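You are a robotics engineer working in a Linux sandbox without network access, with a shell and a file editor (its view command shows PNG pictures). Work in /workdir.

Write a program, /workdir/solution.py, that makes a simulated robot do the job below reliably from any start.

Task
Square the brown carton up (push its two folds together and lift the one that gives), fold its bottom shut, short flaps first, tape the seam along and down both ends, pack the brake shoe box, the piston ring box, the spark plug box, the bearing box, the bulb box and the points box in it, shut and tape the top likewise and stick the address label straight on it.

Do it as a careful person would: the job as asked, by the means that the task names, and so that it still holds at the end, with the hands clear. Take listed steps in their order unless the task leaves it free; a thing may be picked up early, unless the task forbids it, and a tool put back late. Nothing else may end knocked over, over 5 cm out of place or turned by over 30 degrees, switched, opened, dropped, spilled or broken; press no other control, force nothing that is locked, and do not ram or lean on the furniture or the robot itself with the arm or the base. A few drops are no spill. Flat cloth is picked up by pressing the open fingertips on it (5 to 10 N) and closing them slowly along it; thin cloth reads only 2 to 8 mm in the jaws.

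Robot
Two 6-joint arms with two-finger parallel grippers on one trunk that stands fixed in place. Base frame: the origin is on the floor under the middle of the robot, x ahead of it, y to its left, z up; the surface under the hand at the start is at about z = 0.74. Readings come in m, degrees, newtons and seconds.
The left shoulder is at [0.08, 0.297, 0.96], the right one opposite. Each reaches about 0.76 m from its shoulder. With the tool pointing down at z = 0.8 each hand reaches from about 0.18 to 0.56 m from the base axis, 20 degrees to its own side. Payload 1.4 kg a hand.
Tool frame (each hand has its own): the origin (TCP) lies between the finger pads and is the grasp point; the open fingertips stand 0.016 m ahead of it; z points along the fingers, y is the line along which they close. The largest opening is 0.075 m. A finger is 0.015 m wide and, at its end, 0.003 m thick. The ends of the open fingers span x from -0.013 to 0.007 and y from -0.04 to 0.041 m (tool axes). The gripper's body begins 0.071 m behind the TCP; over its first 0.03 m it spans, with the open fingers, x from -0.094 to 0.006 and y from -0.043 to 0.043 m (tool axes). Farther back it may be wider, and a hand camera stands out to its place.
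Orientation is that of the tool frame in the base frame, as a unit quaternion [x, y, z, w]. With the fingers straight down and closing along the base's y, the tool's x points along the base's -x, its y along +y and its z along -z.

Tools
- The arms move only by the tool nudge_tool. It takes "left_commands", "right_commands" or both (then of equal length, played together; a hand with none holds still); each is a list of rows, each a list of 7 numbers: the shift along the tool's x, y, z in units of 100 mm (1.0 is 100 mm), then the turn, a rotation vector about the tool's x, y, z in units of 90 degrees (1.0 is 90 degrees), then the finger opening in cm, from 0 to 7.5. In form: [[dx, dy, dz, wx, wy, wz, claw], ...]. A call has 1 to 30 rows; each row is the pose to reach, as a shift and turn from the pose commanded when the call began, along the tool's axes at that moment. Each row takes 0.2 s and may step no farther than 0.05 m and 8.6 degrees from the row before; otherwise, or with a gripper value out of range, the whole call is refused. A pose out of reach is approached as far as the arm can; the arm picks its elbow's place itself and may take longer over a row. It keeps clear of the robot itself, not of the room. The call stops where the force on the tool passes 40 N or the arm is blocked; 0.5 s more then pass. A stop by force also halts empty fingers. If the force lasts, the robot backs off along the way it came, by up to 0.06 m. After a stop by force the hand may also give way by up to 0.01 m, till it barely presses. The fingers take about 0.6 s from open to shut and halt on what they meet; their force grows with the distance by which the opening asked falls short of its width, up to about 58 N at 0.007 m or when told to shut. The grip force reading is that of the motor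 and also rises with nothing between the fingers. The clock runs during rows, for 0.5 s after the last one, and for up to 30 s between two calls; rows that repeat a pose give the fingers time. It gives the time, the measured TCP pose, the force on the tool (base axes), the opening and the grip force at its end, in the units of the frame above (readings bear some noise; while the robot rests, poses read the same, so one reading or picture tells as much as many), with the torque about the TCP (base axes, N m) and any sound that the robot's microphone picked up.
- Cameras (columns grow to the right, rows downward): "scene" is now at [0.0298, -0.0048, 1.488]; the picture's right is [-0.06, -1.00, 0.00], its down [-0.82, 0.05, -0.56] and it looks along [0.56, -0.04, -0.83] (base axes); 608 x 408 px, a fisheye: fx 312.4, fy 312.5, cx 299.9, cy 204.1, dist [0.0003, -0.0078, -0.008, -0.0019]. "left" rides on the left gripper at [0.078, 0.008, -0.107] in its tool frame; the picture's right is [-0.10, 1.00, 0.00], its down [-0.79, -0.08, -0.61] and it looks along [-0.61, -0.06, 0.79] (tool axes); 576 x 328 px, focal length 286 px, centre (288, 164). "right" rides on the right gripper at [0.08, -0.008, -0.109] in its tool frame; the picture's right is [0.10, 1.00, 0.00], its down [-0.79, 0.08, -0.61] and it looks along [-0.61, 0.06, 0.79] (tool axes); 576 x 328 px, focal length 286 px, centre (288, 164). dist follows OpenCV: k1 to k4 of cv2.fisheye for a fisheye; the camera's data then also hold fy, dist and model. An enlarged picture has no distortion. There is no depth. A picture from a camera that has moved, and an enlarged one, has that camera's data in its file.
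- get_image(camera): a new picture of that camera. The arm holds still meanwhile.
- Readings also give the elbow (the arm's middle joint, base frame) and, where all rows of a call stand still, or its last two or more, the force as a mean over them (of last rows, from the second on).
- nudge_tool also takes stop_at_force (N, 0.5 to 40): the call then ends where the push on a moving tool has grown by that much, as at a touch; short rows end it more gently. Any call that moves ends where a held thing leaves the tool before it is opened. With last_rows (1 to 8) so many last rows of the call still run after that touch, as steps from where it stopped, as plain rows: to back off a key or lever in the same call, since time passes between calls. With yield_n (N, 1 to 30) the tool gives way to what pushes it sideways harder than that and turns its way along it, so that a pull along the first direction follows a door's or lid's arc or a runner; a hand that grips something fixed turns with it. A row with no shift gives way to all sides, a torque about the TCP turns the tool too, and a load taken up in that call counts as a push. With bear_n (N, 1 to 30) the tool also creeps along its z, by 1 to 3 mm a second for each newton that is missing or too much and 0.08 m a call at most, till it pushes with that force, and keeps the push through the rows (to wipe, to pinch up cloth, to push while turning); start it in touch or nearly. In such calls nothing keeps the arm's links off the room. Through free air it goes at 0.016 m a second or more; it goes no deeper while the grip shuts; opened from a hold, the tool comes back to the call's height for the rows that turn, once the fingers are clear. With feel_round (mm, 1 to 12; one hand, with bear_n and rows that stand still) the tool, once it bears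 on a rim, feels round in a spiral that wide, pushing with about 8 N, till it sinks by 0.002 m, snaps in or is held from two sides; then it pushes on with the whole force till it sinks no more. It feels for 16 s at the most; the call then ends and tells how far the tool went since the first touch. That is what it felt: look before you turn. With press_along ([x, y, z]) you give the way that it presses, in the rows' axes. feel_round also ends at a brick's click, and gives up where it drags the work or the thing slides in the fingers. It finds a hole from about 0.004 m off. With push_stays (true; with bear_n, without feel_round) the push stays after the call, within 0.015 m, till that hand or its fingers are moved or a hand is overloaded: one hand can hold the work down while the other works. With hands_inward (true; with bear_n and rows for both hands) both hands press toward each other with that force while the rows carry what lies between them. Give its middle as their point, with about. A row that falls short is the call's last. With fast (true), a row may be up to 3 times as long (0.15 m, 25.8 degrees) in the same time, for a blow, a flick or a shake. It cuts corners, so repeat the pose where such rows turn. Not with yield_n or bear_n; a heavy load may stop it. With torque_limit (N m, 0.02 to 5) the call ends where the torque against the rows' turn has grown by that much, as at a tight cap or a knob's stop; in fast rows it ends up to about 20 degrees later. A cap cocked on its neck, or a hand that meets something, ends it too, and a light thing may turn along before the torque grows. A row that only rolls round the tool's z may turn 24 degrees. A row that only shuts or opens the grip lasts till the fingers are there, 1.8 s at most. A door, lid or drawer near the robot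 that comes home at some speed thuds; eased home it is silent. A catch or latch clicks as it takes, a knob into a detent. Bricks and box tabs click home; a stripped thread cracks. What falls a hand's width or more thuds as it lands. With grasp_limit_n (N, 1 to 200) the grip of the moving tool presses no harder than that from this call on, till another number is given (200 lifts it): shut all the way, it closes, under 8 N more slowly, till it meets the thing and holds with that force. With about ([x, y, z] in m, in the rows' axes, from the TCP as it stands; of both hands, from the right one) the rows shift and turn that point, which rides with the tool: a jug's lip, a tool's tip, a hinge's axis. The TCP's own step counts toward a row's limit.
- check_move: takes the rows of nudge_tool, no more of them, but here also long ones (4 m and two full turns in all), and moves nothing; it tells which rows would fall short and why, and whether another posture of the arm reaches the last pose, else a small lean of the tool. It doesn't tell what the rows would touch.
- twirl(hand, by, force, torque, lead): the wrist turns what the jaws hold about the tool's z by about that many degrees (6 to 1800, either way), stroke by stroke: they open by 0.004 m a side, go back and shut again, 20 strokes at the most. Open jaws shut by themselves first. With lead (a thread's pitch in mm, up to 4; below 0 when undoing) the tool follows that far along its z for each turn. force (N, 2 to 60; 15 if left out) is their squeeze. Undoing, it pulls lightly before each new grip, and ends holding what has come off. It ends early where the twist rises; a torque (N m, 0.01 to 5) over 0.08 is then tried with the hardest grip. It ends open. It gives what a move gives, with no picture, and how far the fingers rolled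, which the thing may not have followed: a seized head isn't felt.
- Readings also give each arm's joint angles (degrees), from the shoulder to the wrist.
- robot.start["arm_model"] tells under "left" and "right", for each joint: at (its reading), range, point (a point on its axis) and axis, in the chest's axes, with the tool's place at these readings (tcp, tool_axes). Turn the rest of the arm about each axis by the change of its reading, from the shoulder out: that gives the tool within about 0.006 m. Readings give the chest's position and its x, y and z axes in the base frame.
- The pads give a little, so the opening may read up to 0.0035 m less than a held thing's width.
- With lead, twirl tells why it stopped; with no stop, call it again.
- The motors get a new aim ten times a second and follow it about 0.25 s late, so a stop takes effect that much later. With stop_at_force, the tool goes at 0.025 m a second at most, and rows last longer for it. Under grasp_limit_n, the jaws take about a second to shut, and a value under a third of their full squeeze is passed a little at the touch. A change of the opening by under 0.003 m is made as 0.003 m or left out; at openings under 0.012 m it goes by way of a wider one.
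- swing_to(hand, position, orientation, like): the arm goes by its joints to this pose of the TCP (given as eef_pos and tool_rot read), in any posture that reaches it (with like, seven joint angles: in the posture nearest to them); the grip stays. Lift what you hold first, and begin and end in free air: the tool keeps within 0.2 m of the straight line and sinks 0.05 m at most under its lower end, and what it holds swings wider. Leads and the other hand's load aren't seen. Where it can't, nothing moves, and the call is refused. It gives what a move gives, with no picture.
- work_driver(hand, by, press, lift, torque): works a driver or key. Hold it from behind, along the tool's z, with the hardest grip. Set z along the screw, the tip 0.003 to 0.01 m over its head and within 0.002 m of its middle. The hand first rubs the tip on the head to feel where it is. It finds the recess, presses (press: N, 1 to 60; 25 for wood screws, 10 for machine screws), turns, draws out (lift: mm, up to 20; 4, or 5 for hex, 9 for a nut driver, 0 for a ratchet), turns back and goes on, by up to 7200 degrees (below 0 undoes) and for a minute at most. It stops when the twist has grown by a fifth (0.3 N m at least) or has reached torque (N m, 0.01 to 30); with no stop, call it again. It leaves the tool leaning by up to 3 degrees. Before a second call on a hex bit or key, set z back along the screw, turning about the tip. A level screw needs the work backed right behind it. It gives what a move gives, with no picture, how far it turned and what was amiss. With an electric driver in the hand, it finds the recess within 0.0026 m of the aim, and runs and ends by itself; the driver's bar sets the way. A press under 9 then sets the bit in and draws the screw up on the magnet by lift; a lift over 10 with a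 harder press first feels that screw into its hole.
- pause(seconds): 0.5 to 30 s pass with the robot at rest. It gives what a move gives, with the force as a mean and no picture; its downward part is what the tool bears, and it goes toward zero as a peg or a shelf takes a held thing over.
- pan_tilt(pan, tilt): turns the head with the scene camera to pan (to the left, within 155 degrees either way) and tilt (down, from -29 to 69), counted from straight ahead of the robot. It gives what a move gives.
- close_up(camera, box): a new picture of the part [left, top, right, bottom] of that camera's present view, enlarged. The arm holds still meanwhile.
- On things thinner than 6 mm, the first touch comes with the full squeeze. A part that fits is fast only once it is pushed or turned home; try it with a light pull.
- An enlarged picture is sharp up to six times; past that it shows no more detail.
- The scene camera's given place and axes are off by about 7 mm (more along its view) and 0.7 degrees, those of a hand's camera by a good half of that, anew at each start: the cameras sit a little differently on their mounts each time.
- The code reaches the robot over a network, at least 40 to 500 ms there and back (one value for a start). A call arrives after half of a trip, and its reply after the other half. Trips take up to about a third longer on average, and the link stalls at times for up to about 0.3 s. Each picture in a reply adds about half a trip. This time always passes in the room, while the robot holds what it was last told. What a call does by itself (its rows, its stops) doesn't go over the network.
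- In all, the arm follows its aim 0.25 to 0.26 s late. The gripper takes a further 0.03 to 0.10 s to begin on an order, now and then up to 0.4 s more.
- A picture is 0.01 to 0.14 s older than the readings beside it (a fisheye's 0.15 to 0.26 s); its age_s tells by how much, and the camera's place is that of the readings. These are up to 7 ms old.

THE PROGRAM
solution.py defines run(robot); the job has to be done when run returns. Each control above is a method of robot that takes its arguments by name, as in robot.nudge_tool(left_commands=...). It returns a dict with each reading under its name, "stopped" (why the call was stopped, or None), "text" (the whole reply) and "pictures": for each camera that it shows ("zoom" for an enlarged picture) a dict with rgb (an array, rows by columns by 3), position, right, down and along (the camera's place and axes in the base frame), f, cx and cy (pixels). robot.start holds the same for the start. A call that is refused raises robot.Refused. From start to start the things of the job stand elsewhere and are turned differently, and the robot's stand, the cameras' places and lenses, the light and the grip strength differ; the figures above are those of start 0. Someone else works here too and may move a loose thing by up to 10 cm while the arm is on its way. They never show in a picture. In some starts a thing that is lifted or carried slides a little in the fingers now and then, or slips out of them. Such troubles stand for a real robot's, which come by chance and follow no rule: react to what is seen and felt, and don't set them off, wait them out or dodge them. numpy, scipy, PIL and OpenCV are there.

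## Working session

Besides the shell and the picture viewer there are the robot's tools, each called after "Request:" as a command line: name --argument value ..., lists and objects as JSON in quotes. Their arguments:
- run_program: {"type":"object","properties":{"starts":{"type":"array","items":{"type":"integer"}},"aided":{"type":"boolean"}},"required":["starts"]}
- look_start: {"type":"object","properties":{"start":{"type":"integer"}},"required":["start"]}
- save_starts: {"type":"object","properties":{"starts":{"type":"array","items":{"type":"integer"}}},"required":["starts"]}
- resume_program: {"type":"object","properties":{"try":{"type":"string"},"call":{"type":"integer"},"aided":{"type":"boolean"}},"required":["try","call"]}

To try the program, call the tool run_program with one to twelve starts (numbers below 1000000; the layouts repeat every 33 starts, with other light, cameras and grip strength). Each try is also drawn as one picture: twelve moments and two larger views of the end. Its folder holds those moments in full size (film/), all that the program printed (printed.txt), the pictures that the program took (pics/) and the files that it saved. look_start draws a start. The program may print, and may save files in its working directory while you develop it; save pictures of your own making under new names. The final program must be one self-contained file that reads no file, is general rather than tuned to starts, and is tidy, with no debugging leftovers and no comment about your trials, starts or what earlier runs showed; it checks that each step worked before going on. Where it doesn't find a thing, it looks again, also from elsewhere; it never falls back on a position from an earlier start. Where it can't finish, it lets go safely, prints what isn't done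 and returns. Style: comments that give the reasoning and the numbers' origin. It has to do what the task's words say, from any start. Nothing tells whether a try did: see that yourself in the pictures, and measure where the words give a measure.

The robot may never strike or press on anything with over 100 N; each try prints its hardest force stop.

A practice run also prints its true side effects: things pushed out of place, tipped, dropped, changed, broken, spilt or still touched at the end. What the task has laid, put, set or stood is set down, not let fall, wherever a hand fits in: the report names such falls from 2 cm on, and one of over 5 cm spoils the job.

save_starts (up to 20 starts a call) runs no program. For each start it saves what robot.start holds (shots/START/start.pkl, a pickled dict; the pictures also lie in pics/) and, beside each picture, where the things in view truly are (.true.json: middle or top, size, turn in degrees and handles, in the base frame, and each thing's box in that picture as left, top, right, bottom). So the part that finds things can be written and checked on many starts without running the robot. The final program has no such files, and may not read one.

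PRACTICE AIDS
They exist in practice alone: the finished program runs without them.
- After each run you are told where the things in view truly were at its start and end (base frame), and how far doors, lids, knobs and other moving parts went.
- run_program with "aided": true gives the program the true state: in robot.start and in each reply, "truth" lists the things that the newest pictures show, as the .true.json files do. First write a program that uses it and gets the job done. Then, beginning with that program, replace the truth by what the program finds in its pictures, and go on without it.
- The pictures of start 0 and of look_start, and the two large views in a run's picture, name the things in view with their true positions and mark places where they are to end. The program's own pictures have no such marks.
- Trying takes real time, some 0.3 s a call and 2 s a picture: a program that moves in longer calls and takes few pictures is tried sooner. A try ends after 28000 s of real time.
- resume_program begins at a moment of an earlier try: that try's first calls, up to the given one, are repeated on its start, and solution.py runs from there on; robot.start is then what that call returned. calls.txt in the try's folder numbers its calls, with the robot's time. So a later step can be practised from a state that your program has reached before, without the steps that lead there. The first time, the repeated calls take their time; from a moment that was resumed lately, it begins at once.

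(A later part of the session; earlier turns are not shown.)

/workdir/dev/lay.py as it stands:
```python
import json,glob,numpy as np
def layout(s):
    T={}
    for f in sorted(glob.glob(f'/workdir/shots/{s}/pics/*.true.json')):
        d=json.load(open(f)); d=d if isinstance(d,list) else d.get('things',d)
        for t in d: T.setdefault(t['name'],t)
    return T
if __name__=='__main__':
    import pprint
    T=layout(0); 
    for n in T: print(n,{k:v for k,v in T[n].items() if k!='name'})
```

```bash
cd /workdir; wc -l src/*; ls runs | tail -5; cat src/g_boxes.py
```

```text
   132 src/a_base.py
   379 src/b_arm.py
   127 src/c_view.py
   172 src/d_things.py
   273 src/e_eyes.py
   259 src/f_bench.py
   303 src/g_boxes.py
   346 src/h_carton.py
   174 src/i_tape.py
    77 src/j_label.py
    30 src/k_run.py
  2272 total
077_start0
078_start0
079_start0
080_start0
081_start0
# ------------------------------------------------------------------------------------------ boxes

@dataclass
class Berth:
    """A box's place in the carton and how it is held for it.

    The hand fits into the carton only upright and in its near half, and its camera stops it 4 cm
    above the floor. So a box is taken by its near end with the fingers tilted forwards: with the
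    hand upright again, its far end reaches down to the floor.
    """

    along: float  # where along the carton
    lean: float  # of the hand towards the nearer end wall, to keep its body off it
    floor: float  # the height of what it is put on, above the carton's floor
    tilt: float  # of the fingers when they take it
    height: float  # of the fingertips above its underside
    inset: float  # of the fingertips from its near end


# The low boxes go to the ends and the stack to the middle, which leaves the short flaps room to be
# bent in past level.
BERTHS = {
    "spark plug box": Berth(-0.077, -18, 0, 20, 0.013, 0.022),
    "points box": Berth(0.075, 18, 0, 20, 0.011, 0.018),
    "brake shoe box": Berth(-0.032, 0, 0, 10, 0.019, 0.026),
    "bulb box": Berth(0.026, 0, 0, 10, 0.021, 0.02),
    "bearing box": Berth(0, 0, 0.038, 0, 0.009, 0.02),
    "piston ring box": Berth(0, 0, 0.06, 0, 0.007, 0.02),
}
BOX_GRIP = 20  # N: holds the heaviest box by its end, and dents none


@dataclass
class Grasp:
    """A way to take a box across its y, or with arrays for fields, many ways."""

    box: Block
    tilt: float  # of the fingers, towards the box's x
    inset: float
    height: float
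    lean: float = 0.0  # the jaws may be out of level and askew; shutting, they bring the box round
    skew: float = 0.0

    @property
    def jaws(self):
        return min(WIDE, 2 * self.box.half[1] + 0.024)

    def pose(self):
        box, inset, height = self.box, np.array(self.inset)[..., None], np.array(self.height)[..., None]
        return (box.centre + (inset - box.half[0]) * box.axes[..., 0] + (height - box.half[2]) * Z,
                box.axes @ rot(Z, self.skew) @ rot(X, self.lean) @ rot(Y, -self.tilt) @ DOWN)

    def ease(self, bench, arm, things):
        return bench.ease_from_above(arm, *self.pose(), things, self.jaws)

    def pick(self, index):
        return replace(self, **{key: value[index] for key, value in vars(self).items()
                                if isinstance(value, np.ndarray)})


def facings(box):
    """The box with its x along each way from which the jaws can span it."""
    turns = [Block(box.centre, box.axes @ rot(Z, 90 * k), box.half[[k % 2, 1 - k % 2, 2]])
             for k in range(4)]
    return [turn for turn in turns if 2 * turn.half[1] < WIDE - 0.015]


def packing_grasp(bench, name, box, things):
    """The left hand's grasp for putting a box in its berth, or None if it lies awkwardly."""
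    berth, found = BERTHS[name], [(0.6, None)]
    tilts = np.arange(-5.0, min(berth.tilt + 21, 31), 5)
    for facing in facings(box):
        if facing.half[0] >= facing.half[1] and facing.axes[0, 0] > -0.3:
            grasps = Grasp(facing, tilts, berth.inset, berth.height)
            ease = grasps.ease(bench, bench.left, things)
            merit = np.minimum(ease, 1.1) - 0.01 * abs(tilts - berth.tilt) * (ease > 0.9)
            found.append((merit.max(), grasps.pick(merit.argmax())))
    return max(found, key=lambda f: f[0])[1]


def carrying_grasps(bench, box, things):
    """The plainest grasp for each arm, facing and tilt, the best first."""
    found = []
    for arm, facing in product(bench.arms, facings(box)):
        half = facing.half
        tilt, inset, lean, skew = grid(range(-10, 59, 4), (0.009, 0.014, 0.022, min(half[0], 0.04)),
                                       (-16, -7, 0, 7, 16), (-20, 0, 20))
        grasps = Grasp(facing, tilt, inset, 0, lean, skew)
        # The lower finger stays 4 mm off the table and the upper one 6 mm below the box's top.
        rise = grasps.jaws / 2 * abs(sin(lean))
        grasps.height = np.maximum(0.005 + 0.007 * abs(sin(tilt)) + rise, half[2])
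        grasps.height = np.maximum(grasps.height, (2 * half[2] - 0.007 - rise) * (tilt > 50))
        ease = grasps.ease(bench, arm, things)
        usable = (ease > 0.4) & (grasps.height + rise < 2 * half[2] - 0.006)
        merit = (np.minimum(ease, 1.2) - 0.006 * abs(tilt) - 0.02 * abs(lean) - 0.02 * abs(skew)
                 + np.minimum(inset / half[0], 0.7) - 0.2 * (half[0] < half[1]))
        for low in range(-10, 59, 12):
            if (group := np.flatnonzero(usable & (tilt >= low) & (tilt < low + 12))).size:
                best = group[merit[group].argmax()]
                found.append((merit[best], arm, grasps.pick(best)))
    return sorted(found, key=lambda f: -f[0])


def take_box(bench, arm, name, grasp):
    box = grasp.box
    bench.descend(arm, name, Goal(*grasp.pose(), grasp.jaws))
    axes = (rot(Y, -grasp.tilt) @ DOWN).T
    centre = axes @ ((box.centre - arm.tip) @ box.axes * (1, 0, 1))  # the jaws centre it
    bench.lift(arm, Load(name, Block(centre, axes, box.half), box, 2 * box.half[1]), BOX_GRIP)


def free_places(bench, box, things):
    """A stack of places at which a box and the fingers beside it have room."""
    edge, cell = bench.eyes.edge, 0.005
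    xs, ys = np.arange(edge - 0.1, 0.85, cell), np.arange(-0.25, 0.8, cell)
    cells = grid(xs, ys, [TABLE + 0.004], [0]).T.reshape(len(xs), len(ys), 4)
    room = np.min([thing.gap(cells) for thing in things] + [cells[..., 0] - edge + 0.022], 0)
    x, y, yaw = grid(np.arange(edge + 0.04, 0.68, 0.015), np.arange(-0.1, 0.64, 0.015),
                     range(-105, 106, 15))
    centres, axes = np.c_[x, y, x * 0 + TABLE + box.half[2]], rot(Z, yaw)
    footprint = grid(np.linspace(-1, 1, 7), np.linspace(-1, 1, 5), [0]) * (box.half + 0.014 * Y)[:, None]
    covered = (centres[..., None] + axes @ footprint)[:, :2] - vec(xs[0], ys[0])[:, None]
    free = room[tuple(np.rint(covered / cell).astype(int).swapaxes(0, 1))].min(1) > 0.019
    return Block(centres[free], axes[free], box.half)


def awkwardness(bench, place, zone):
    """How bad a place, or each of a stack, is for a box that the left hand is to pack: in metres
    from the best one, which is straight ahead of the left arm with the box pointing at it."""
    askew = bearing(place.axes[..., 0]) - bearing(place.centre - bench.left.base)
    askew = wrap(askew + 90 * (place.half[0] < place.half[1]), 90 if np.ptp(place.half[:2]) == 0 else 180)
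    return (norm(place.centre[..., :2] - (0.42, 0.38)) + 0.001 * abs(askew)
            + 0.5 * intrudes(place, zone))


def intrudes(place, zone):
    points = grid(np.linspace(-1, 1, 5), (-1, 0, 1), [0]).T * place.half
    points = place.centre[..., None, :] + points @ np.swapaxes(place.axes, -1, -2)
    spheres = np.concatenate([points, 0 * points[..., :1]], -1)
    return np.any([part.gap(spheres).min(-1) < 0 for part in zone], 0)


def carry_box(bench, name, zone):
    """Carry a box out of the zone to where it can be taken for packing, or else part of the way.
    False if no arm can make it lie better than it does."""
    box = bench.items[name]
    things = bench.things(box)
    later = bench.things(box, bench.carton) + packing_place(bench).blocks()

    def cost(place):
        return awkwardness(bench, place, zone) + 0.3 * (not packing_grasp(bench, name, place, later))

    bar, plan = cost(box) - 0.04, None
    grasps = carrying_grasps(bench, box, things)
    for merit, arm, grasp in grasps[:8]:
        handicap = 0.3 * (grasps[0][0] - merit)
        places = free_places(bench, grasp.box, things)
        rough = awkwardness(bench, places, zone) + handicap
        reached = slack(arm.inverse(*replace(grasp, box=places, lean=0, skew=0).pose())) > 8
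        order = [k for k in np.argsort(rough) if reached[k] and rough[k] < bar][:900]
        places = Block(places.centre[order], places.axes[order], places.half)
        ease = replace(grasp, box=places, lean=0, skew=0).ease(bench, arm, things)
        for k in np.flatnonzero(ease > min(0.7, grasp.height / 0.02))[:40]:
            place = Block(places.centre[k], places.axes[k], places.half)
            if rough[order[k]] < bar and (full := cost(place) + handicap) < bar:
                bar, plan = full, (arm, grasp, place)
    if plan:
        arm, grasp, place = plan
        take_box(bench, arm, name, grasp)
        bench.put_down(arm, place)
        if place.half[0] < place.half[1]:
            bench.items[name] = lying(place.centre, yaw_of(place) + 90, box.half)
    return bool(plan)


def turn_box(bench, name):
    """Push one end of a far box that lies crosswise, so that its other end swings towards the arm.
    Pushed at an end, a bar turns about the point 0.21 of its length past its middle."""
    box = bench.items[name]
    things, half = bench.things(box), box.half
    tilt, roll = grid(range(10, 71, 10), (-90, -45, 0, 45, 90))
    found = [(0.5, None, None)]
    for arm in bench.arms:
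        out = bearing(box.centre - arm.base)
        askew = wrap(out - yaw_of(box), 180)
        if abs(askew) < 30 or half[0] < 0.03:
            continue
        sense, pivot = np.sign(askew), box.centre - 0.42 * half[0] * heading(out - askew)
        yaws = out - np.linspace(askew, 15 * sense, 6)
        stages = [lying(pivot + 0.42 * half[0] * heading(yaw), yaw, half) for yaw in yaws]
        tips = [stage.centre + stage.axes @ vec(half[0] - 0.01, -sense * (half[1] + gap), 0.013 - half[2])
                for stage, gap in zip(stages[:1] + stages + stages[-1:], (0.02, *[0.002] * 6, 0.015))]
        axes = tilted(out, tilt, roll)
        ease = np.minimum(bench.ease_from_above(arm, tips[0], axes, things + [box], 0),
                          bench.ease_from_above(arm, tips[-2], axes, things, 0))
        merit = np.minimum(ease, 1.2) - 0.003 * tilt - 0.001 * abs(roll)
        if min(part.gap(stages[-1].points()).min() for part in bench.fixtures) > 0:
            found.append((merit.max(), arm, [Goal(tip, axes[merit.argmax()], 0) for tip in tips], stages))
    _, arm, path, *stages = max(found, key=lambda f: f[0])
    if arm:
        bench.descend(arm, name, path[0])
        bench.rig.move({arm: path[1:]}, step=0.006)
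        bench.items[name] = stages[0][-1]
        bench.rig.move({arm: path[-1].moved(0.07 * Z)})
    return bool(arm)


def shift_box(bench, name, zone, depth=2):
    """Make one move towards a better place for a box. If the hands can't get at it, first move
    one of those that lie before it."""
    box = bench.see(name)
    if carry_box(bench, name, zone) or turn_box(bench, name):
        bench.rest()
        bench.see(name)
        return
    out = bearing(box.centre - bench.left.base)
    lane = lying(box.centre - 0.07 * heading(out), out, vec(0.15, 0.085, 0.05))
    others = [other for other in bench.boxes() if other != name and intrudes(bench.items[other], [lane])]
    if not others or not depth:
        raise Trouble(f"the {name} can't be got at")
    nearest = min(others, key=lambda other: norm(bench.items[other].centre - lane.centre))
    shift_box(bench, nearest, zone + [lane], depth - 1)


def packing_place(bench):
    """Where the carton stands for packing: near and a little to the left, for the left hand."""
    return Carton(vec(max(0.39, bench.eyes.edge + 0.075), max(0.08, bench.spot[1]), 0), 0, inverted=False)


def squaring_place(bench):
    """Where the flat carton is squared: the right hand needs room between it and the gun."""
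    return Tube(vec(bench.spot[0] + 0.025, max(0.02, beside_gun(bench) + 0.34), 0), 0, 0)


def make_room(bench):
    """Clear the boxes from where the carton will be squared and turned, and from behind there."""
    x, y = squaring_place(bench).centre[:2]
    left = packing_place(bench).centre[1] + 0.11
    zone = [lying((0.5, left - 0.4), 0, vec(0.4, 0.4, 0.05)),
            lying((x - 0.01, max(y + 0.19, left + 0.04) - 0.4), 0, vec(0.16, 0.4, 0.05)),
            lying((x + 0.045, y + 0.15), 0, vec(0.06, 0.1, 0.05))]  # the left hand lies low here
    # Boxes are put down 5 mm clear of the zone, so that one put a little short may stay.
    wider = [replace(part, half=part.half + 0.005) for part in zone]
    for _ in range(3 * len(BOXES)):
        amiss = [name for name in BOXES if intrudes(bench.items[name], zone)]
        if not amiss:
            return
        name = min(amiss, key=lambda name: norm(bench.items[name].centre - bench.left.base))
        bench.attempt(shift_box, name, wider)
    raise Trouble("there is no good place for the " + name)


def pack_box(bench, name, grasp):
    rig, arm, berth, carton = bench.rig, bench.left, BERTHS[name], bench.carton
    take_box(bench, arm, name, grasp)
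    held = arm.load.thing
    axes = carton.axes @ rot(X, berth.lean) @ rot(Y, 3) @ DOWN
    # The box ends 10 mm from the near wall, and the hand's body as far from the far one.
    hangs = -(held.corners() @ axes[2]).min()
    height = max(TABLE + 2 * CARD + berth.floor + hangs, 0.785 + 0.0003 * abs(berth.lean))
    inside = Goal(carton.at(-0.038, berth.along, 0) * FLAT + height * Z, axes)
    clear = carton.top + FLAP + 0.015 + hangs

    def at(z):
        return inside.moved(axes[:, 2] * (z - height) / axes[2, 2])

    bench.approach({arm: at(clear)})
    bench.check_hold(arm)
    for z in np.linspace(clear, height, 4)[1:]:
        rig.move({arm: at(z)}, step=0.012, turn=4, hold=1)
        arm.correct([X, Y] if z < height + 0.01 else np.eye(3))
    bench.let_go(arm, arm.load.width + 0.007)
    rig.move({arm: at(clear)}, step=0.015)
    bench.rest(arm)


def pack_next(bench):
    """Pack a box that lies handy, or else make one lie so. The stack comes last."""
    slide(bench, packing_place(bench))
    lowest = min(BERTHS[name].floor for name in bench.boxes())
    names = sorted((name for name in bench.boxes() if BERTHS[name].floor == lowest),
                   key=lambda name: norm(bench.items[name].centre - bench.left.base))

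    def grasp(name):
        return packing_grasp(bench, name, bench.items[name], bench.things(bench.items[name]))

    name = next(filter(grasp, names), names[0])
    bench.see(name)
    if grasp(name):
        pack_box(bench, name, grasp(name))
    else:
        carton = bench.carton.blocks()[0]  # the carton hides what lies close behind it
        shift_box(bench, name, [Block(carton.centre + 0.08 * X, carton.axes, carton.half + (0.1, 0.03, 0))])


def pack(bench):
    for _ in range(4 * len(BOXES)):
        if not bench.boxes():
            return
        bench.attempt(pack_next)
    raise Trouble("the boxes don't come to hand")
```

```bash
cd /workdir; cat src/f_bench.py; cat src/k_run.py; cat dev/mk.py
```

```text
# ------------------------------------------------------------------------------------------ bench

# High and to the sides, where the arms hide nothing on the table.
REST = {"left": vec(-15, 0, 80, 45, 90, 0), "right": vec(0, 0, 80, 45, 90, 0)}
# Whatever lies about on the table unnoticed stays below this layer.
CLUTTER = Block(vec(0.6, 0, TABLE), np.eye(3), vec(0.42, 1, 0.035))


class Bench:
    """The robot at the table, and what it knows of the things on it."""

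    def __init__(self, robot):
        self.rig = Rig(robot)
        self.left, self.right = self.arms = self.rig.arms
        self.eyes = Eyes(self.rig)
        self.fixtures = [wall_at(-0.385)]  # until the wall is seen: just beyond the right shoulder
        self.items = {}  # the gun and the boxes by name, while they lie on the table
        self.carton = self.label = self.feeder = None
        self.spot = self.gun_home = None

    def loose(self, *without):
        return [thing for thing in (self.carton, self.feeder, *self.items.values())
                if thing and not any(thing is other for other in without)]

    def things(self, *without):
        return self.fixtures + [block for thing in self.loose(*without) for block in thing.blocks()]

    def boxes(self):
        return [name for name in BOXES if name in self.items]

    def go(self, goals):
        self.rig.travel(goals, self.things() + [CLUTTER])

    def rest(self, *arms):
        self.go({arm: Goal(*arm.chain(REST[arm.name])[:2]) for arm in arms or self.arms})

    def ease(self, arm, tips, axes, things, opening):
        """How easy poses are to take: 1 with 8 degrees left in each joint and 6 mm of room."""
        q = arm.inverse(tips, axes)
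        ease = slack(q) / 8
        if (ok := ease > 0).any():
            ease[ok] = np.minimum(ease[ok], self.rig.clearance(arm, q[ok], things, opening) / 0.006)
        return ease

    def ease_from_above(self, arm, tips, axes, things, opening):
        return np.minimum(*(self.ease(arm, tips + up * Z, axes, things, opening) for up in (0, 0.06)))

    def see_carton(self, *guesses):
        others = [part for thing in self.items.values() for part in thing.parts()]
        self.carton = self.eyes.seek("the carton", self.eyes.carton, guesses or [self.carton], others)
        return self.carton

    def glance(self, name):
        """The gun or a box near where it was, or None."""
        if name == GUN:
            return self.eyes.gun(self.items[GUN].origin)
        return name in self.items and self.eyes.box(name, self.items[name], self.carton)

    def see(self, name):
        def find():
            return self.glance(name) or name != GUN and self.eyes.boxes([name], self.carton).get(name)

        self.items[name] = self.eyes.seek("the " + name, find)
        return self.items[name]

    def approach(self, goals):
        """Bring the hands next to the carton, and make sure that it is still there."""
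        before = self.carton
        self.go(goals)
        self.rig.settle(*goals)
        if shifted(before, self.see_carton()):
            raise Trouble("the carton has moved")
        self.carton = before  # the view without the arms in it was the better one

    def descend(self, arm, name, goal):
        """Bring a hand down to the gun or a box, having made sure that it is still there."""
        rig, before = self.rig, self.items[name]
        period = 360 if name == GUN else 90
        self.go({arm: goal.moved(0.07 * Z)})
        seen = self.glance(name)
        if not seen or shifted(before, seen, 0.009, 10, period):  # or else the hand hides it
            self.rest(arm)
            if shifted(before, self.see(name), 0.004, 5, period):
                raise Trouble(f"the {name} has moved")
            self.go({arm: goal.moved(0.07 * Z)})
        rig.move({arm: goal.moved(0.035 * Z)}, step=0.015)
        rig.settle(arm)
        rig.move({arm: goal}, step=0.008, hold=1)
        arm.correct()
        rig.move({arm: goal}, hold=1)

    def lift(self, arm, load, force):
        """Shut the jaws on a thing and lift it."""
        jaws = arm.aim.jaws
        self.rig.grip(arm, 0, force)
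        arm.load = load
        if not arm.holds():
            self.let_go(arm, jaws)
            raise Trouble(f"the {load.name} is not in the hand")
        del self.items[load.name]
        self.rig.move({arm: arm.aim.moved(0.075 * Z)}, step=0.012)
        self.check_hold(arm)

    def check_hold(self, arm):
        if not arm.holds():
            load, arm.load = arm.load, None
            self.items[load.name] = load.source  # the search for it starts there
            raise Trouble(f"the {load.name} has slipped out of the hand")

    def let_go(self, arm, opening):
        self.rig.grip(arm, opening)
        arm.load = None

    def put_down(self, arm, place):
        rig, load, goal = self.rig, arm.load, arm.holding(place)
        self.go({arm: goal.moved(0.07 * Z)})
        self.check_hold(arm)
        rig.move({arm: goal.moved(0.025 * Z)}, step=0.015)
        rig.settle(arm)
        rig.move({arm: goal.moved(0.002 * Z)}, step=0.006, hold=1)
        arm.load = replace(load, weight=0)  # the hand sinks until the table bears the thing
        rig.move({arm: goal.moved(-0.002 * Z)}, hold=1)
        self.let_go(arm, min(WIDE, load.width + 0.026))
        self.items[load.name] = place
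        rig.move({arm: arm.aim.moved(0.08 * Z)})

    def back_off(self):
        """Stop pushing, draw the hands away, put back what they hold, and go to rest."""
        for arm in self.arms:
            arm.trim = np.zeros(3)
        self.rig.move({arm: Goal(arm.tip, arm.axes) for arm in self.arms})
        for arm, _ in product(self.arms, range(6)):
            if self.rig.clearance(arm, arm.joints, self.things()) < 0.015:
                away = 0.02 * (Z - arm.axes[:, 2])
                self.rig.move({arm: arm.aim.moved(away)}, step=0.01)
        for arm in sorted(self.arms, key=lambda arm: bool(arm.load)):
            if arm.load and arm.load.source:
                self.put_down(arm, arm.load.source)
            self.rest(arm)
            if self.rig.adrift:
                self.rig.anchor(arm)
        self.rig.adrift = False

    def attempt(self, action, *args, tries=4):
        """Do action(bench, *args); after trouble, back off and begin it anew."""
        troubled = False
        for left in reversed(range(tries)):
            try:
                if troubled:
                    self.back_off()
                return action(self, *args)
            except (Trouble, self.rig.robot.Refused) as trouble:
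                if not left:
                    raise Trouble(trouble) from trouble
                print(f"{trouble}; trying again")
                troubled = True


def survey(bench):
    """Find everything. Where to look first follows from the table's near edge and its right end."""
    eyes = bench.eyes
    eyes.seek("the carton", eyes.balance)
    eyes.seek("the instruction card", eyes.room)
    corner = vec(eyes.edge, eyes.wall, 0)
    bench.see_carton(bench.carton or Tube(corner + vec(0.15, 0.58, 0), 0, 0))
    bench.label = eyes.seek("the label", eyes.label, corner + vec(0.33, 0.1, 0), LABEL_HEIGHT, 0.5)
    bench.feeder = feeder_of(bench.label)
    bench.items = eyes.boxes(BOXES, bench.carton)
    bench.items[GUN] = eyes.seek("the tape gun", eyes.gun, corner + vec(0.22, 0.22, Gun.HEIGHT))
    for name in BOXES.keys() - bench.items.keys():
        bench.see(name)
    bench.fixtures = [wall_at(eyes.wall), eyes.card, *eyes.clutter(bench.loose())]
    # Both arms work best at x = 0.41 straight ahead; the carton has to stay on the table as it
    # is turned there, and clear of the gun.
    bench.spot = vec(np.clip(0.41, eyes.edge + 0.105, eyes.edge + 0.19),
                     max(0.03, beside_gun(bench) + 0.16), 0)


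def beside_gun(bench):
    return max(block.corners()[:, 1].max() for block in bench.items[GUN].blocks())


def touch_table(bench, arm, axes):
    """Set the shut fingertips on a free part of the table; False if there is none in reach."""
    tips = grid(np.arange(bench.eyes.edge + 0.03, 0.66, 0.02), np.arange(-0.42, 0.43, 0.02),
                [TABLE + 0.04]).T
    # Judged 4 cm higher, things and all, so that the table itself does not count. Until now the
    # hand's place is in doubt by 1.5 cm.
    things = [Block(thing.centre + 0.04 * Z, thing.axes, thing.half + 0.008) for thing in bench.things()]
    ease = np.minimum(bench.ease(arm, tips, axes, things, 0) / 4,
                      slack(arm.inverse(tips - 0.06 * Z, axes)) / 15)
    best = np.argmax(np.minimum(ease, 1) - 0.5 * norm(tips[:, :2] - (0.42, 0.1 * arm.side)))
    if ease[best] < 0.7:
        return False
    bench.go({arm: Goal(tips[best] + 0.02 * Z, axes, 0)})
    # Aimed 18 mm below the table, the fingers touch it for certain, with about 3 N.
    bench.rig.move({arm: Goal(tips[best] - 0.02 * Z, axes)}, step=0.012)
    bench.rig.move({arm: Goal(tips[best] - 0.058 * Z, axes)}, step=0.005, hold=2)
    return True


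def calibrate(bench):
    """Bring the head camera and both arms into agreement with each other and with the table.

    Each hand shows its fingertips to the camera in several postures, and touches the table in
    some. Least squares then gives the camera's mounting error and each arm's joint offsets.
    """
    rig, eyes = bench.rig, bench.eyes
    sights, touches = [], []

    def show(arm):
        if seen := eyes.fingertip(arm):
            sights.append((arm, arm.joints, *seen))

    for arm in bench.arms:
        side = arm.side
        for towards, tilt, roll in ((-20, 10, 0), (-90, 48, -60), (-10, 36, 0)):
            if touch_table(bench, arm, tilted(towards * side, tilt, roll * side)):
                touches.append((arm, arm.joints))
                show(arm)
                rig.move({arm: arm.aim.moved(0.08 * Z)})
        for along, height, tilt, roll in ((0.1, 0.84, 50, -130), (-0.04, 0.86, 55, -40),
                                          (0.06, 0.98, 55, -100)):
            # On the line from the camera to the carton, the fingers stand out against it.
            behind = bench.carton.at(-0.03, along * side - 0.075, TABLE)
            tip = lerp(behind, eyes.head["position"],
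                       (height - TABLE) / (eyes.head["position"][2] - TABLE))
            bench.go({arm: Goal(tip, tilted(-80 * side, tilt, roll * side), 0)})
            show(arm)
        bench.rest(arm)

    def misfit(x):
        """In standard deviations: 1 mm for a measurement, and for the unknowns what the robot's
        description leads one to expect. Only the first wrist joint is off by whole degrees."""
        eyes.mount = x[:6] * vec(0.005, 0.005, 0.007, 0.45, 0.45, 0.45)
        for arm, p in zip(bench.arms, x[6:].reshape(2, 8)):
            arm.calibrate(np.r_[p[:5] * vec(0.4, 0.4, 0.4, 3, 1), 0], p[5:] * 0.002)
        errors = []
        for arm, q, view, pixel in sights:
            view.remount(eyes.mount)
            tip = arm.chain(q)[0]
            errors += list((view.project(tip) - pixel) / view.scale(tip))
        for arm, q in touches:
            tip, axes, _, _ = arm.chain(q)
            errors.append(tip[2] + (FINGERS @ axes[2]).min() - TABLE)
        return np.r_[np.array(errors) / 0.001, x]

    if min(sum(sight[0] is arm for sight in sights) for arm in bench.arms) < 3:
        raise Trouble("the fingertips were not seen often enough")
    misfit(least_squares(misfit, np.zeros(22), loss="soft_l1", f_scale=2).x)


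def get_ready(bench):
    bench.rest()
    survey(bench)
    calibrate(bench)
    survey(bench)


# -------------------------------------------------------------------------------------------- job

STEPS = (
    ("looking over the table", get_ready),
    ("making room", make_room),
    ("squaring the carton", square),
    ("standing it on its top", stand_on_top),
    ("folding the short bottom flaps", fold_short_flaps),
    ("folding the long bottom flaps", fold_long_flaps),
    ("taping the bottom", tape),
    ("laying the carton down", lay_down),
    ("standing it upright", stand_upright),
    ("packing the boxes", pack),
    ("folding the short top flaps", fold_short_flaps),
    ("folding the long top flaps", fold_long_flaps),
    ("taping the top", tape),
    ("sticking on the label", stick_label),
    ("putting the tape gun back", return_gun),
)


def run(robot):
    bench = Bench(robot)
    for number, (_, step) in enumerate(STEPS):
        try:
            bench.attempt(step)
        except Trouble as trouble:
            print(f"Stopped: {trouble}. Not done:", ", ".join(what for what, _ in STEPS[number:]))
            return
    print("Done.")
"""mk.py [last] [run first]: build solution.py with the wrapper; 'final' builds it plain"""
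import os,sys,glob,pickle,zlib,base64
src=''.join(open(f).read() for f in sorted(glob.glob('/workdir/src/[a-w]_*.py'))); a=sys.argv[1:]
if a[:1]!=['final']:
    last=int(a[0]) if a else 99; first=0; st=None
    if len(a)>1:
        first=int(a[2]); ck=pickle.load(open(f'/workdir/runs/{a[1]}/ck{first:02d}.pkl','rb')); st=base64.b64encode(zlib.compress(pickle.dumps(ck))).decode(); print('resume at call',ck[0])
    if os.environ.get('X'): src+=open(os.environ['X']).read()
    src+=f'\nTRACE={os.environ.get("TRACE","").split()}\nFIRST,LAST,TRIES,STATE={first},{last},{os.environ.get("TR",0)},{st!r}\n'+open('/workdir/dev/wrap.py').read()
open('/workdir/solution.py','w').write(src); compile(src,'s','exec')
```

```bash
cd /workdir; cat dev/q.py; cat dev/dry.py; cat dev/wrap.py
```

```text
src=open('/workdir/dev/dry.py').read(); exec(src[:src.index('for st in map(int')])
M={}; NOTE=[]
for st,name in ((2,'piston ring box'),(4,'piston ring box'),(32,'points box')):
    T=layout(st); EDGE,WALLY=STANDS[str(st)]
    robot=Robot(); robot.hook=lambda C:0; bench=Bench(robot); bench.fixtures.append(bench.eyes.card); bench.rest()
    box=lying(T[name]['centre'],T[name]['yaw'],BOXES[name][1]/2)
    for arm,f in product(bench.arms,facings(box)):
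        if f.axes[0,0]<0.2: continue
        for inset in (0.005,0.007,0.009,0.012):
            tilt,h,lean,skew=grid(range(46,66,1),np.arange(0.008,2*box.half[2]-0.003,0.002),(-16,-7,0,7,16),(-30,-20,-10,0,10,20,30))
            g=Grasp(f,tilt,inset,h,lean,skew); q=arm.inverse(*g.pose()); ok=(q[:,2]>20)&(h+g.jaws/2*abs(sin(lean))<2*box.half[2]-0.004)
            if not ok.any(): continue
            c=np.full(len(q),-1.); c[ok]=bench.rig.clearance(arm,q[ok],bench.things(),g.jaws)
            m=np.where(c>0.002,q[:,2]-0.1*abs(skew)-.1*abs(lean),-99); k=m.argmax()
            if m[k]>0: print(st,arm.name,'askew %.0f'%wrap(yaw_of(f)-bearing(box.centre-arm.base)),inset,'tilt',tilt[k],'h',round(h[k],3),'lean',lean[k],'skew',skew[k],q[k].round(),round(c[k],4))
exec(open('base.py').read())
from lay import layout
import traceback
STIFFNESS=STIFFNESS*1e6
def quat(R): return Rotation.from_matrix(R).as_quat()
class Robot:
    class Refused(Exception): pass
    def __init__(s):
        s.P={'left':(vec(.2994,.2535,.9553),DOWN,.075),'right':(vec(.272,-.022,.956),DOWN,.075)}; s.t=0; s.calls=0; s.pics=0; s.start=s.reply(); s.hook=None
    def reply(s):
        r=dict(stopped=None,text='heard: rip',t=s.t)
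        for h,(p,R,o) in s.P.items(): r[h+'_eef_pos']=p; r[h+'_tool_rot']=quat(R); r[h+'_opening']=o
        return r
    def pause(s,seconds): s.t+=seconds; return s.reply()
    def nudge_tool(s,left_commands=None,right_commands=None,**k):
        C={h:np.array(c) for h,c in(('left',left_commands),('right',right_commands)) if c}; P0=dict(s.P); s.calls+=1
        for i in range(len(next(iter(C.values())))):
            for h,c in C.items():
                p,R,_=P0[h]; n=(p+R@c[i,:3]*.1,R@turned(c[i,3:6]*90),c[i,6]/100)
                assert norm(n[0]-s.P[h][0])<.05 and norm(turn_between(n[1],s.P[h][1]))<8.6,(h,i,norm(n[0]-s.P[h][0]))
                s.P[h]=n[:2]+(max(n[2],W.get(h,0)),)
            s.t+=.2; s.hook(C)
        s.t+=.7; return s.reply()
W={}; LASTN=[0]
class FakeEyes:
    def __init__(s,rig): s.head={'position':vec(.03,0,1.488)}; s.edge,s.wall=EDGE,WALLY; s.card=lying((EDGE+.6,WALLY+.55),0,vec(.1,.2,.17))
    def seek(s,what,f,*a): robot.pics+=1; return f(*a)
    def balance(s): return True
    def room(s): return True
    def carton(s,g,o=()): return g[0] if bench.carton else TUBE
    def gun(s,near): return bench.items.get(GUN,GUN0)
    def held_gun(s,a,h): return h
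    def label(s,near,h,size=0): return LABEL0
    def boxes(s,names,c): return {n:BX[n] for n in names}
    def box(s,n,g,c): robot.pics+=1; return g
    def clutter(s,k): return [lying((EDGE+.22,WALLY+1.08+.1),0,vec(.18,.1,.025))]
    def fingertip(s,arm):
        robot.pics+=1
        class V:
            def remount(s,m): pass
            def project(s,t): return vec(0,0)
            def scale(s,t): return 1
        return V(),vec(0,0)
Eyes=FakeEyes
_lift,_lg,_sv,_cal,_pd,_tb,_tu=Bench.lift,Bench.let_go,Arm.solve,calibrate,Bench.put_down,take_box,turn_box
def lift(b,arm,load,f): LASTN[0]=load.name; W[arm.name]=load.width-.002; _lift(b,arm,load,f)
def let_go(b,arm,o): W.pop(arm.name,0); _lg(b,arm,o)
def put_down(b,arm,t): NOTE.append('>%.2f,%.2f'%tuple(t.centre[:2])); _pd(b,arm,t)
Bench.lift,Bench.let_go,Bench.put_down=lift,let_go,put_down
def calibrate(b):
    if not os.environ.get('C'): return
    _cal(b)
    for a in b.arms: a.calibrate(np.zeros(6),np.zeros(3))
def take_box(b,arm,name,g): NOTE.append('%s:%s(%d,%d%s)'%(arm.name[0],name[:3],g.tilt,g.inset*1e3,',l%d,s%d'%(g.lean,g.skew) if g.lean or g.skew else '')); _tb(b,arm,name,g)
def turn_box(b,name):
    r=_tu(b,name); NOTE.append(('TURN ' if r else 'STUCK ')+name[:3]); return r
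_tt=touch_table
def touch_table(b,a,x):
    r=_tt(b,a,x)
    if not r: NOTE.append('notouch')
    return r
def solve(s,tip,axes):
    q=_sv(s,tip,axes); t,a=s.chain(q)[:2]; l=norm(turn_between(a,axes))
    if l>M.get('lean',(2,))[0]: M['lean']=(round(l),s.name,tip.round(2).tolist(),'miss %.0f'%(norm(t-tip)*1e3))
    return q
Arm.solve=solve
def hook(C):
    S={}
    for a in bench.arms:
        p,R,o=robot.P[a.name]; S[a]=a.spheres(a.inverse(p+R[:,2]*.016,R),round(o,3))
    G={'arms':apart(S[bench.left],S[bench.right]).min()}
    for a in bench.arms:
        if a.name in C:
            for n,t in [('wall',bench.fixtures[0])]+list(zip(('card','clutter'),bench.fixtures[1:]))+[('feeder',bench.feeder)]*bool(bench.feeder)+[(n[:3] if n!=GUN else 'gun',b) for n,t in bench.items.items() for b in t.blocks() if not(a.load and a.load.name==n or W.get(a.name) and n==LASTN[0])]:
                G[a.name[0]+n]=min(G.get(a.name[0]+n,9),t.gap(S[a]).min())
    for n,g in G.items():
        if g<M.get(n,.004 if n!='arms' else .01): M[n]=round(g,3)
STANDS=json.load(open('stands.json'))
quiet=os.environ.get('Q'); last=int(os.environ.get('N',99))
for st in map(int,sys.argv[1:]):
    T=layout(st); EDGE,WALLY=STANDS[str(st)]; t=T.get('brown carton')
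    if t: TUBE=Tube(vec(*t['centre'][:2],0),t['yaw']+90,0)
    else: TUBE=Tube(vec(EDGE+.18,WALLY+.56,0),0,0)
    t=T.get('red tape gun',dict(centre=[EDGE+.212,WALLY+.225],yaw=5)); GUN0=Gun(vec(*t['centre'][:2],Gun.HEIGHT),rot(Z,t['yaw']))
    t=T.get('address label',dict(centre=[EDGE+.29,WALLY+.1,.815],yaw=-90)); LABEL0=Block(vec(*t['centre']),rot(Z,t['yaw']+90),LABEL_HALF)
    BX={n:lying(T[n]['centre'],T[n]['yaw'],BOXES[n][1]/2) for n in BOXES}
    robot=Robot(); robot.hook=hook; bench=Bench(robot); W.clear(); print('== start',st,EDGE,WALLY)
    for k,(what,step) in enumerate(STEPS[:last]):
        if os.environ.get('B') and k>1:
            if k!=9: continue
            bench.carton=packing_place(bench)
        M={}; NOTE=[]; t0=time.time()
        try: step(bench)
        except Trouble as e: print('  ',what,'TROUBLE',e,NOTE); break
        if step in(make_room,pack): M={k:v for k,v in M.items() if k=='lean' or v<-.001}
        if step is not make_room: M={k:v for k,v in M.items() if not (step in(tape,return_gun) and k=='rgun' and v>-.006)}
        if not quiet or M or NOTE: print('  ',what,'t=%d calls=%d pics=%d cpu %.0f'%(robot.t,robot.calls,robot.pics,time.time()-t0) if not quiet else '',{k:(v if k=='lean' else float(v)) for k,v in M.items()},*NOTE)


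# ================================================================ development wrapper
import pickle, base64, zlib, time, traceback
np.set_printoptions(precision=3, suppress=True, linewidth=220)
class D: trace = False; n = 0; t = 0; truth = {}; fresh = {}; log = open('log.txt', 'w', buffering=1); views = []; rec = open('eyes.pkl', 'wb'); bench = None; last = None
def note(*a): print('%3d %6.1f' % (D.n, D.t), *a, file=D.log)
def freeze(o):
    if isinstance(o, Arm) and freeze.deep: return ('@arm', o.name)
    if type(o).__name__ in ('Goal', 'Load', 'Block', 'Tube', 'Carton', 'Gun'): return ('@', type(o).__name__, freeze(vars(o)))
    if isinstance(o, dict): return {k: freeze(v) for k, v in o.items()}
    if isinstance(o, (list, tuple)): return [freeze(v) for v in o]
    return o
freeze.deep = True
def thaw(o):
    if isinstance(o, tuple) and o[0] == '@': return globals()[o[1]](**thaw(o[2]))
    if isinstance(o, dict): return {k: thaw(v) for k, v in o.items()}
    if isinstance(o, list): return [thaw(v) for v in o]
    return o
def parts_of(b): return {'bench': b, 'eyes': b.eyes, 'left': b.left, 'right': b.right}
def snapshot(b): return {k: freeze({n: v for n, v in vars(o).items() if n not in ('rig', 'eyes', 'left', 'right', 'arms', 'head')}) for k, o in parts_of(b).items()}
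class Proxy:
    def __init__(s, r): s.r = r; s.start = r.start; s.Refused = r.Refused
    def __getattr__(s, name):
        def call(**k):
            rep = getattr(s.r, name)(**k)
            if name == 'check_move': return rep
            D.n += 1; D.t = rep.get('t', D.t); D.last = rep
            D.fresh = {t['name']: t for t in rep.get('truth') or []}; D.truth.update(D.fresh)
            x = [l for l in rep['text'].split('\n') if l.startswith(('heard', 'stopped')) or 'reach' in l]
            if rep['stopped'] or x: note('   !', rep['stopped'] or '', *[l[:150] for l in x])
            return rep
        return call
def true_carton():
    T = D.truth; t = T.get('brown carton')
    if not t: return ''
    o = 'T%s y%d t%d' % (np.array(t['centre']), wrap(t['yaw'] + 90 - 45, 180) + 45, t['tilt'])
    if t['tilt'] > 80:
        y = t['yaw'] + 90; c = vec(*t['centre']) + heading(y) * SHORT; o = 'T%s y%d t%d' % (c, wrap(y - 45, 180) + 45, t['tilt'])
    return o + ' ' + ' '.join(''.join(w[0] for w in n.split()[2:]) + '=%.0f' % v['now'] for n, v in sorted(T.items()) if n.startswith('brown carton') and 'now' in v and abs(v['now']) > 3 and (n.endswith('flap') or 'right' in n))
def overlay(v, parts, name):
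    im = cv2.resize(v.picture['rgb'], v.shape[::-1], interpolation=cv2.INTER_AREA)[..., ::-1].copy()
    im[v.hidden] = im[v.hidden] // 2 + np.uint8([60, 0, 0])
    for p in parts: cv2.drawContours(im, cv2.findContours(v.draw([p]), 0, 1)[0], -1, (0, 255, 0))
    cv2.imwrite('o%03d_%s.jpg' % (D.n, name), im)
def watch(cls, name, after):
    f = getattr(cls, name)
    def g(s, *a, **k):
        D.views = []; r = f(s, *a, **k)
        try:
            after(s, r, *a)
            pickle.dump(dict(n=D.n, name=name, args=freeze(a), result=freeze(r) if name != 'fingertip' else None, views=[v[:2] for v in D.views], state=snapshot(D.bench), truth=dict(D.truth)), D.rec); D.rec.flush()
        except Exception: note(traceback.format_exc())
        return r
    setattr(cls, name, g)
_view = Eyes.view
def view(s, *a, **k):
    v = _view(s, *a, **k); D.views.append((int(v.picture['rgb'].sum()), np.packbits(v.hidden), v)); return v
Eyes.view = view
def a_carton(s, r, g, *a):
    note('carton', r and '%s %s' % (type(r).__name__, r.numbers().round(3)), true_carton()); overlay(D.views[-1][2], (r or g[0]).parts(), 'carton')
def err(r, n, turn=0, period=180):
    t = D.truth.get(n)
    if not r or not t: return r and (r.centre, round(yaw_of(r)))
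    c = r.origin if isinstance(r, Gun) else r.centre
    return '%s y%.0f err %s %.0f%s' % (c, yaw_of(r), ((c - t['centre']) * 1e3).round(), wrap(yaw_of(r) - t['yaw'] - turn, period), ' tilt %d' % t['tilt'] if t['tilt'] else '')
def a_box(s, r, n, g, c): note(n, err(r, n, 0, 90)); (r or overlay(D.views[-1][2], g.parts(), 'box'))
def a_gun(s, r, *a): note('gun', err(r, 'red tape gun', 0, 360)); overlay(D.views[-1][2], r.parts() if r else [], 'gun')
def a_label(s, r, *a): note('label', err(r, 'address label', 90)); overlay(D.views[-1][2], r.parts() if r else [], 'label')
def world(arm, g): return Gun(arm.tip + arm.axes @ g.origin, arm.axes @ g.axes)
def a_held(s, r, arm, h):
    t = D.fresh.get('red tape gun'); w = world(arm, r or h)
    note('held gun', bool(r), 'roller moved', ((w.at(Gun.ROLLER) - world(arm, h).at(Gun.ROLLER)) * 1e3).round(), t and ('origin err', ((w.origin - t['centre']) * 1e3).round(), 'handle err', ((w.at(vec(-.094, -.016, 0)) - t['handles'][0]) * 1e3).round()))
    overlay(D.views[-1][2], w.parts(), 'held')
watch(Eyes, 'carton', a_carton); watch(Eyes, 'box', a_box); watch(Eyes, 'gun', a_gun); watch(Eyes, 'label', a_label); watch(Eyes, 'held_gun', a_held)
watch(Eyes, 'fingertip', lambda s, r, arm: note('tip', arm.name, arm.tip, r and ((r[1] - r[0].project(arm.tip)) / r[0].scale(arm.tip) * 1e3).round(1)))
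_move = Rig.move
def move(s, paths, *a, **k):
    first = next(iter(paths.values()))
    if D.trace and isinstance(first, list):
        for i in range(len(first)): move(s, {arm: p[i] for arm, p in paths.items()}, *a, **{**k, 'hold': k.get('hold', 0) * (i == len(first) - 1)})
        return
    try: _move(s, paths, *a, **k)
    finally:
        note('    ', *['%s %s e%s r%.0f%s o%.1f' % (arm.name[0], arm.contact(), ((arm.contact() - arm.contact(arm.aim)) * 1e3).round().astype(int), norm(turn_between(arm.axes, arm.aim.axes)), ' F%.0f' % norm(arm.aim.push) if arm.aim.push.any() else '', arm.opening * 1e3) for arm in paths], '| ' + true_carton() if 'brown carton' in D.fresh else '')
        if D.trace:
            f = D.last; s.read(s.robot.get_image(camera='scene')); note('          ', true_carton(), 'f', *[f.get(a.name + '_wrist_force') for a in paths], *['%s=%s' % (n[13:15], v['centre']) for n, v in sorted(D.fresh.items()) if n.endswith(('left wall', 'right wall'))])
Rig.move = move
_print = print
def print(*a, **k):
    if 'file' not in k: note('PRINT', *a)
    _print(*a, **k)
def traced(name):
    f = globals()[name]
    def g(*a, **k):
        note('>', name, *[x for x in a[1:] if isinstance(x, (str, bool))]); D.trace, was = name in TRACE, D.trace
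        try: return f(*a, **k)
        finally: D.trace = was
    globals()[name] = g
for _n in 'calibrate shift_box carry_box turn_box take_box pack_box drag_flat fold_short_flaps lift_fold bend_over slide tumble break_long_flaps press_long_flaps take_gun move_gun lay_tape take_label'.split(): traced(_n)
if TRIES:
    _att=Bench.attempt
    Bench.attempt=lambda s,a,*x,**k:_att(s,a,*x,tries=TRIES)
def staged(k, what, step):
    def g(b):
        if k < FIRST: return
        pickle.dump((D.n, snapshot(b)), open('ck%02d.pkl' % k, 'ab'))
        if k >= LAST: raise SystemExit
        note('=====', k, what, 'real %.0f' % (time.time() - T0))
        if k == 1: note('mount', b.eyes.mount * [1e3, 1e3, 1e3, 1, 1, 1], [(a.offsets, a.shift * 1e3) for a in b.arms], b.eyes.edge, b.eyes.wall, b.spot, [(f.centre[:2], f.half[:2]) for f in b.fixtures[1:]])
        return globals().get(step.__name__, step)(b)
    return what, g
T0 = time.time(); STEPS = tuple(staged(k, *s) for k, s in enumerate(STEPS))
_init = Bench.__init__
def init(s, robot):
    _init(s, robot); D.bench = s
    if STATE:
        D.n, st = pickle.loads(zlib.decompress(base64.b64decode(STATE)))
        for k, o in parts_of(s).items(): vars(o).update(thaw(st[k]))
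        s.eyes.pan = None; s.eyes.turn(0)
Bench.__init__ = init
_run = run
def run(robot):
    try: _run(Proxy(robot))
    except SystemExit: pass
    finally: note('END real %.0f' % (time.time() - T0)); _print('calls', D.n, 't', D.t, 'real %.0f' % (time.time() - T0))
```

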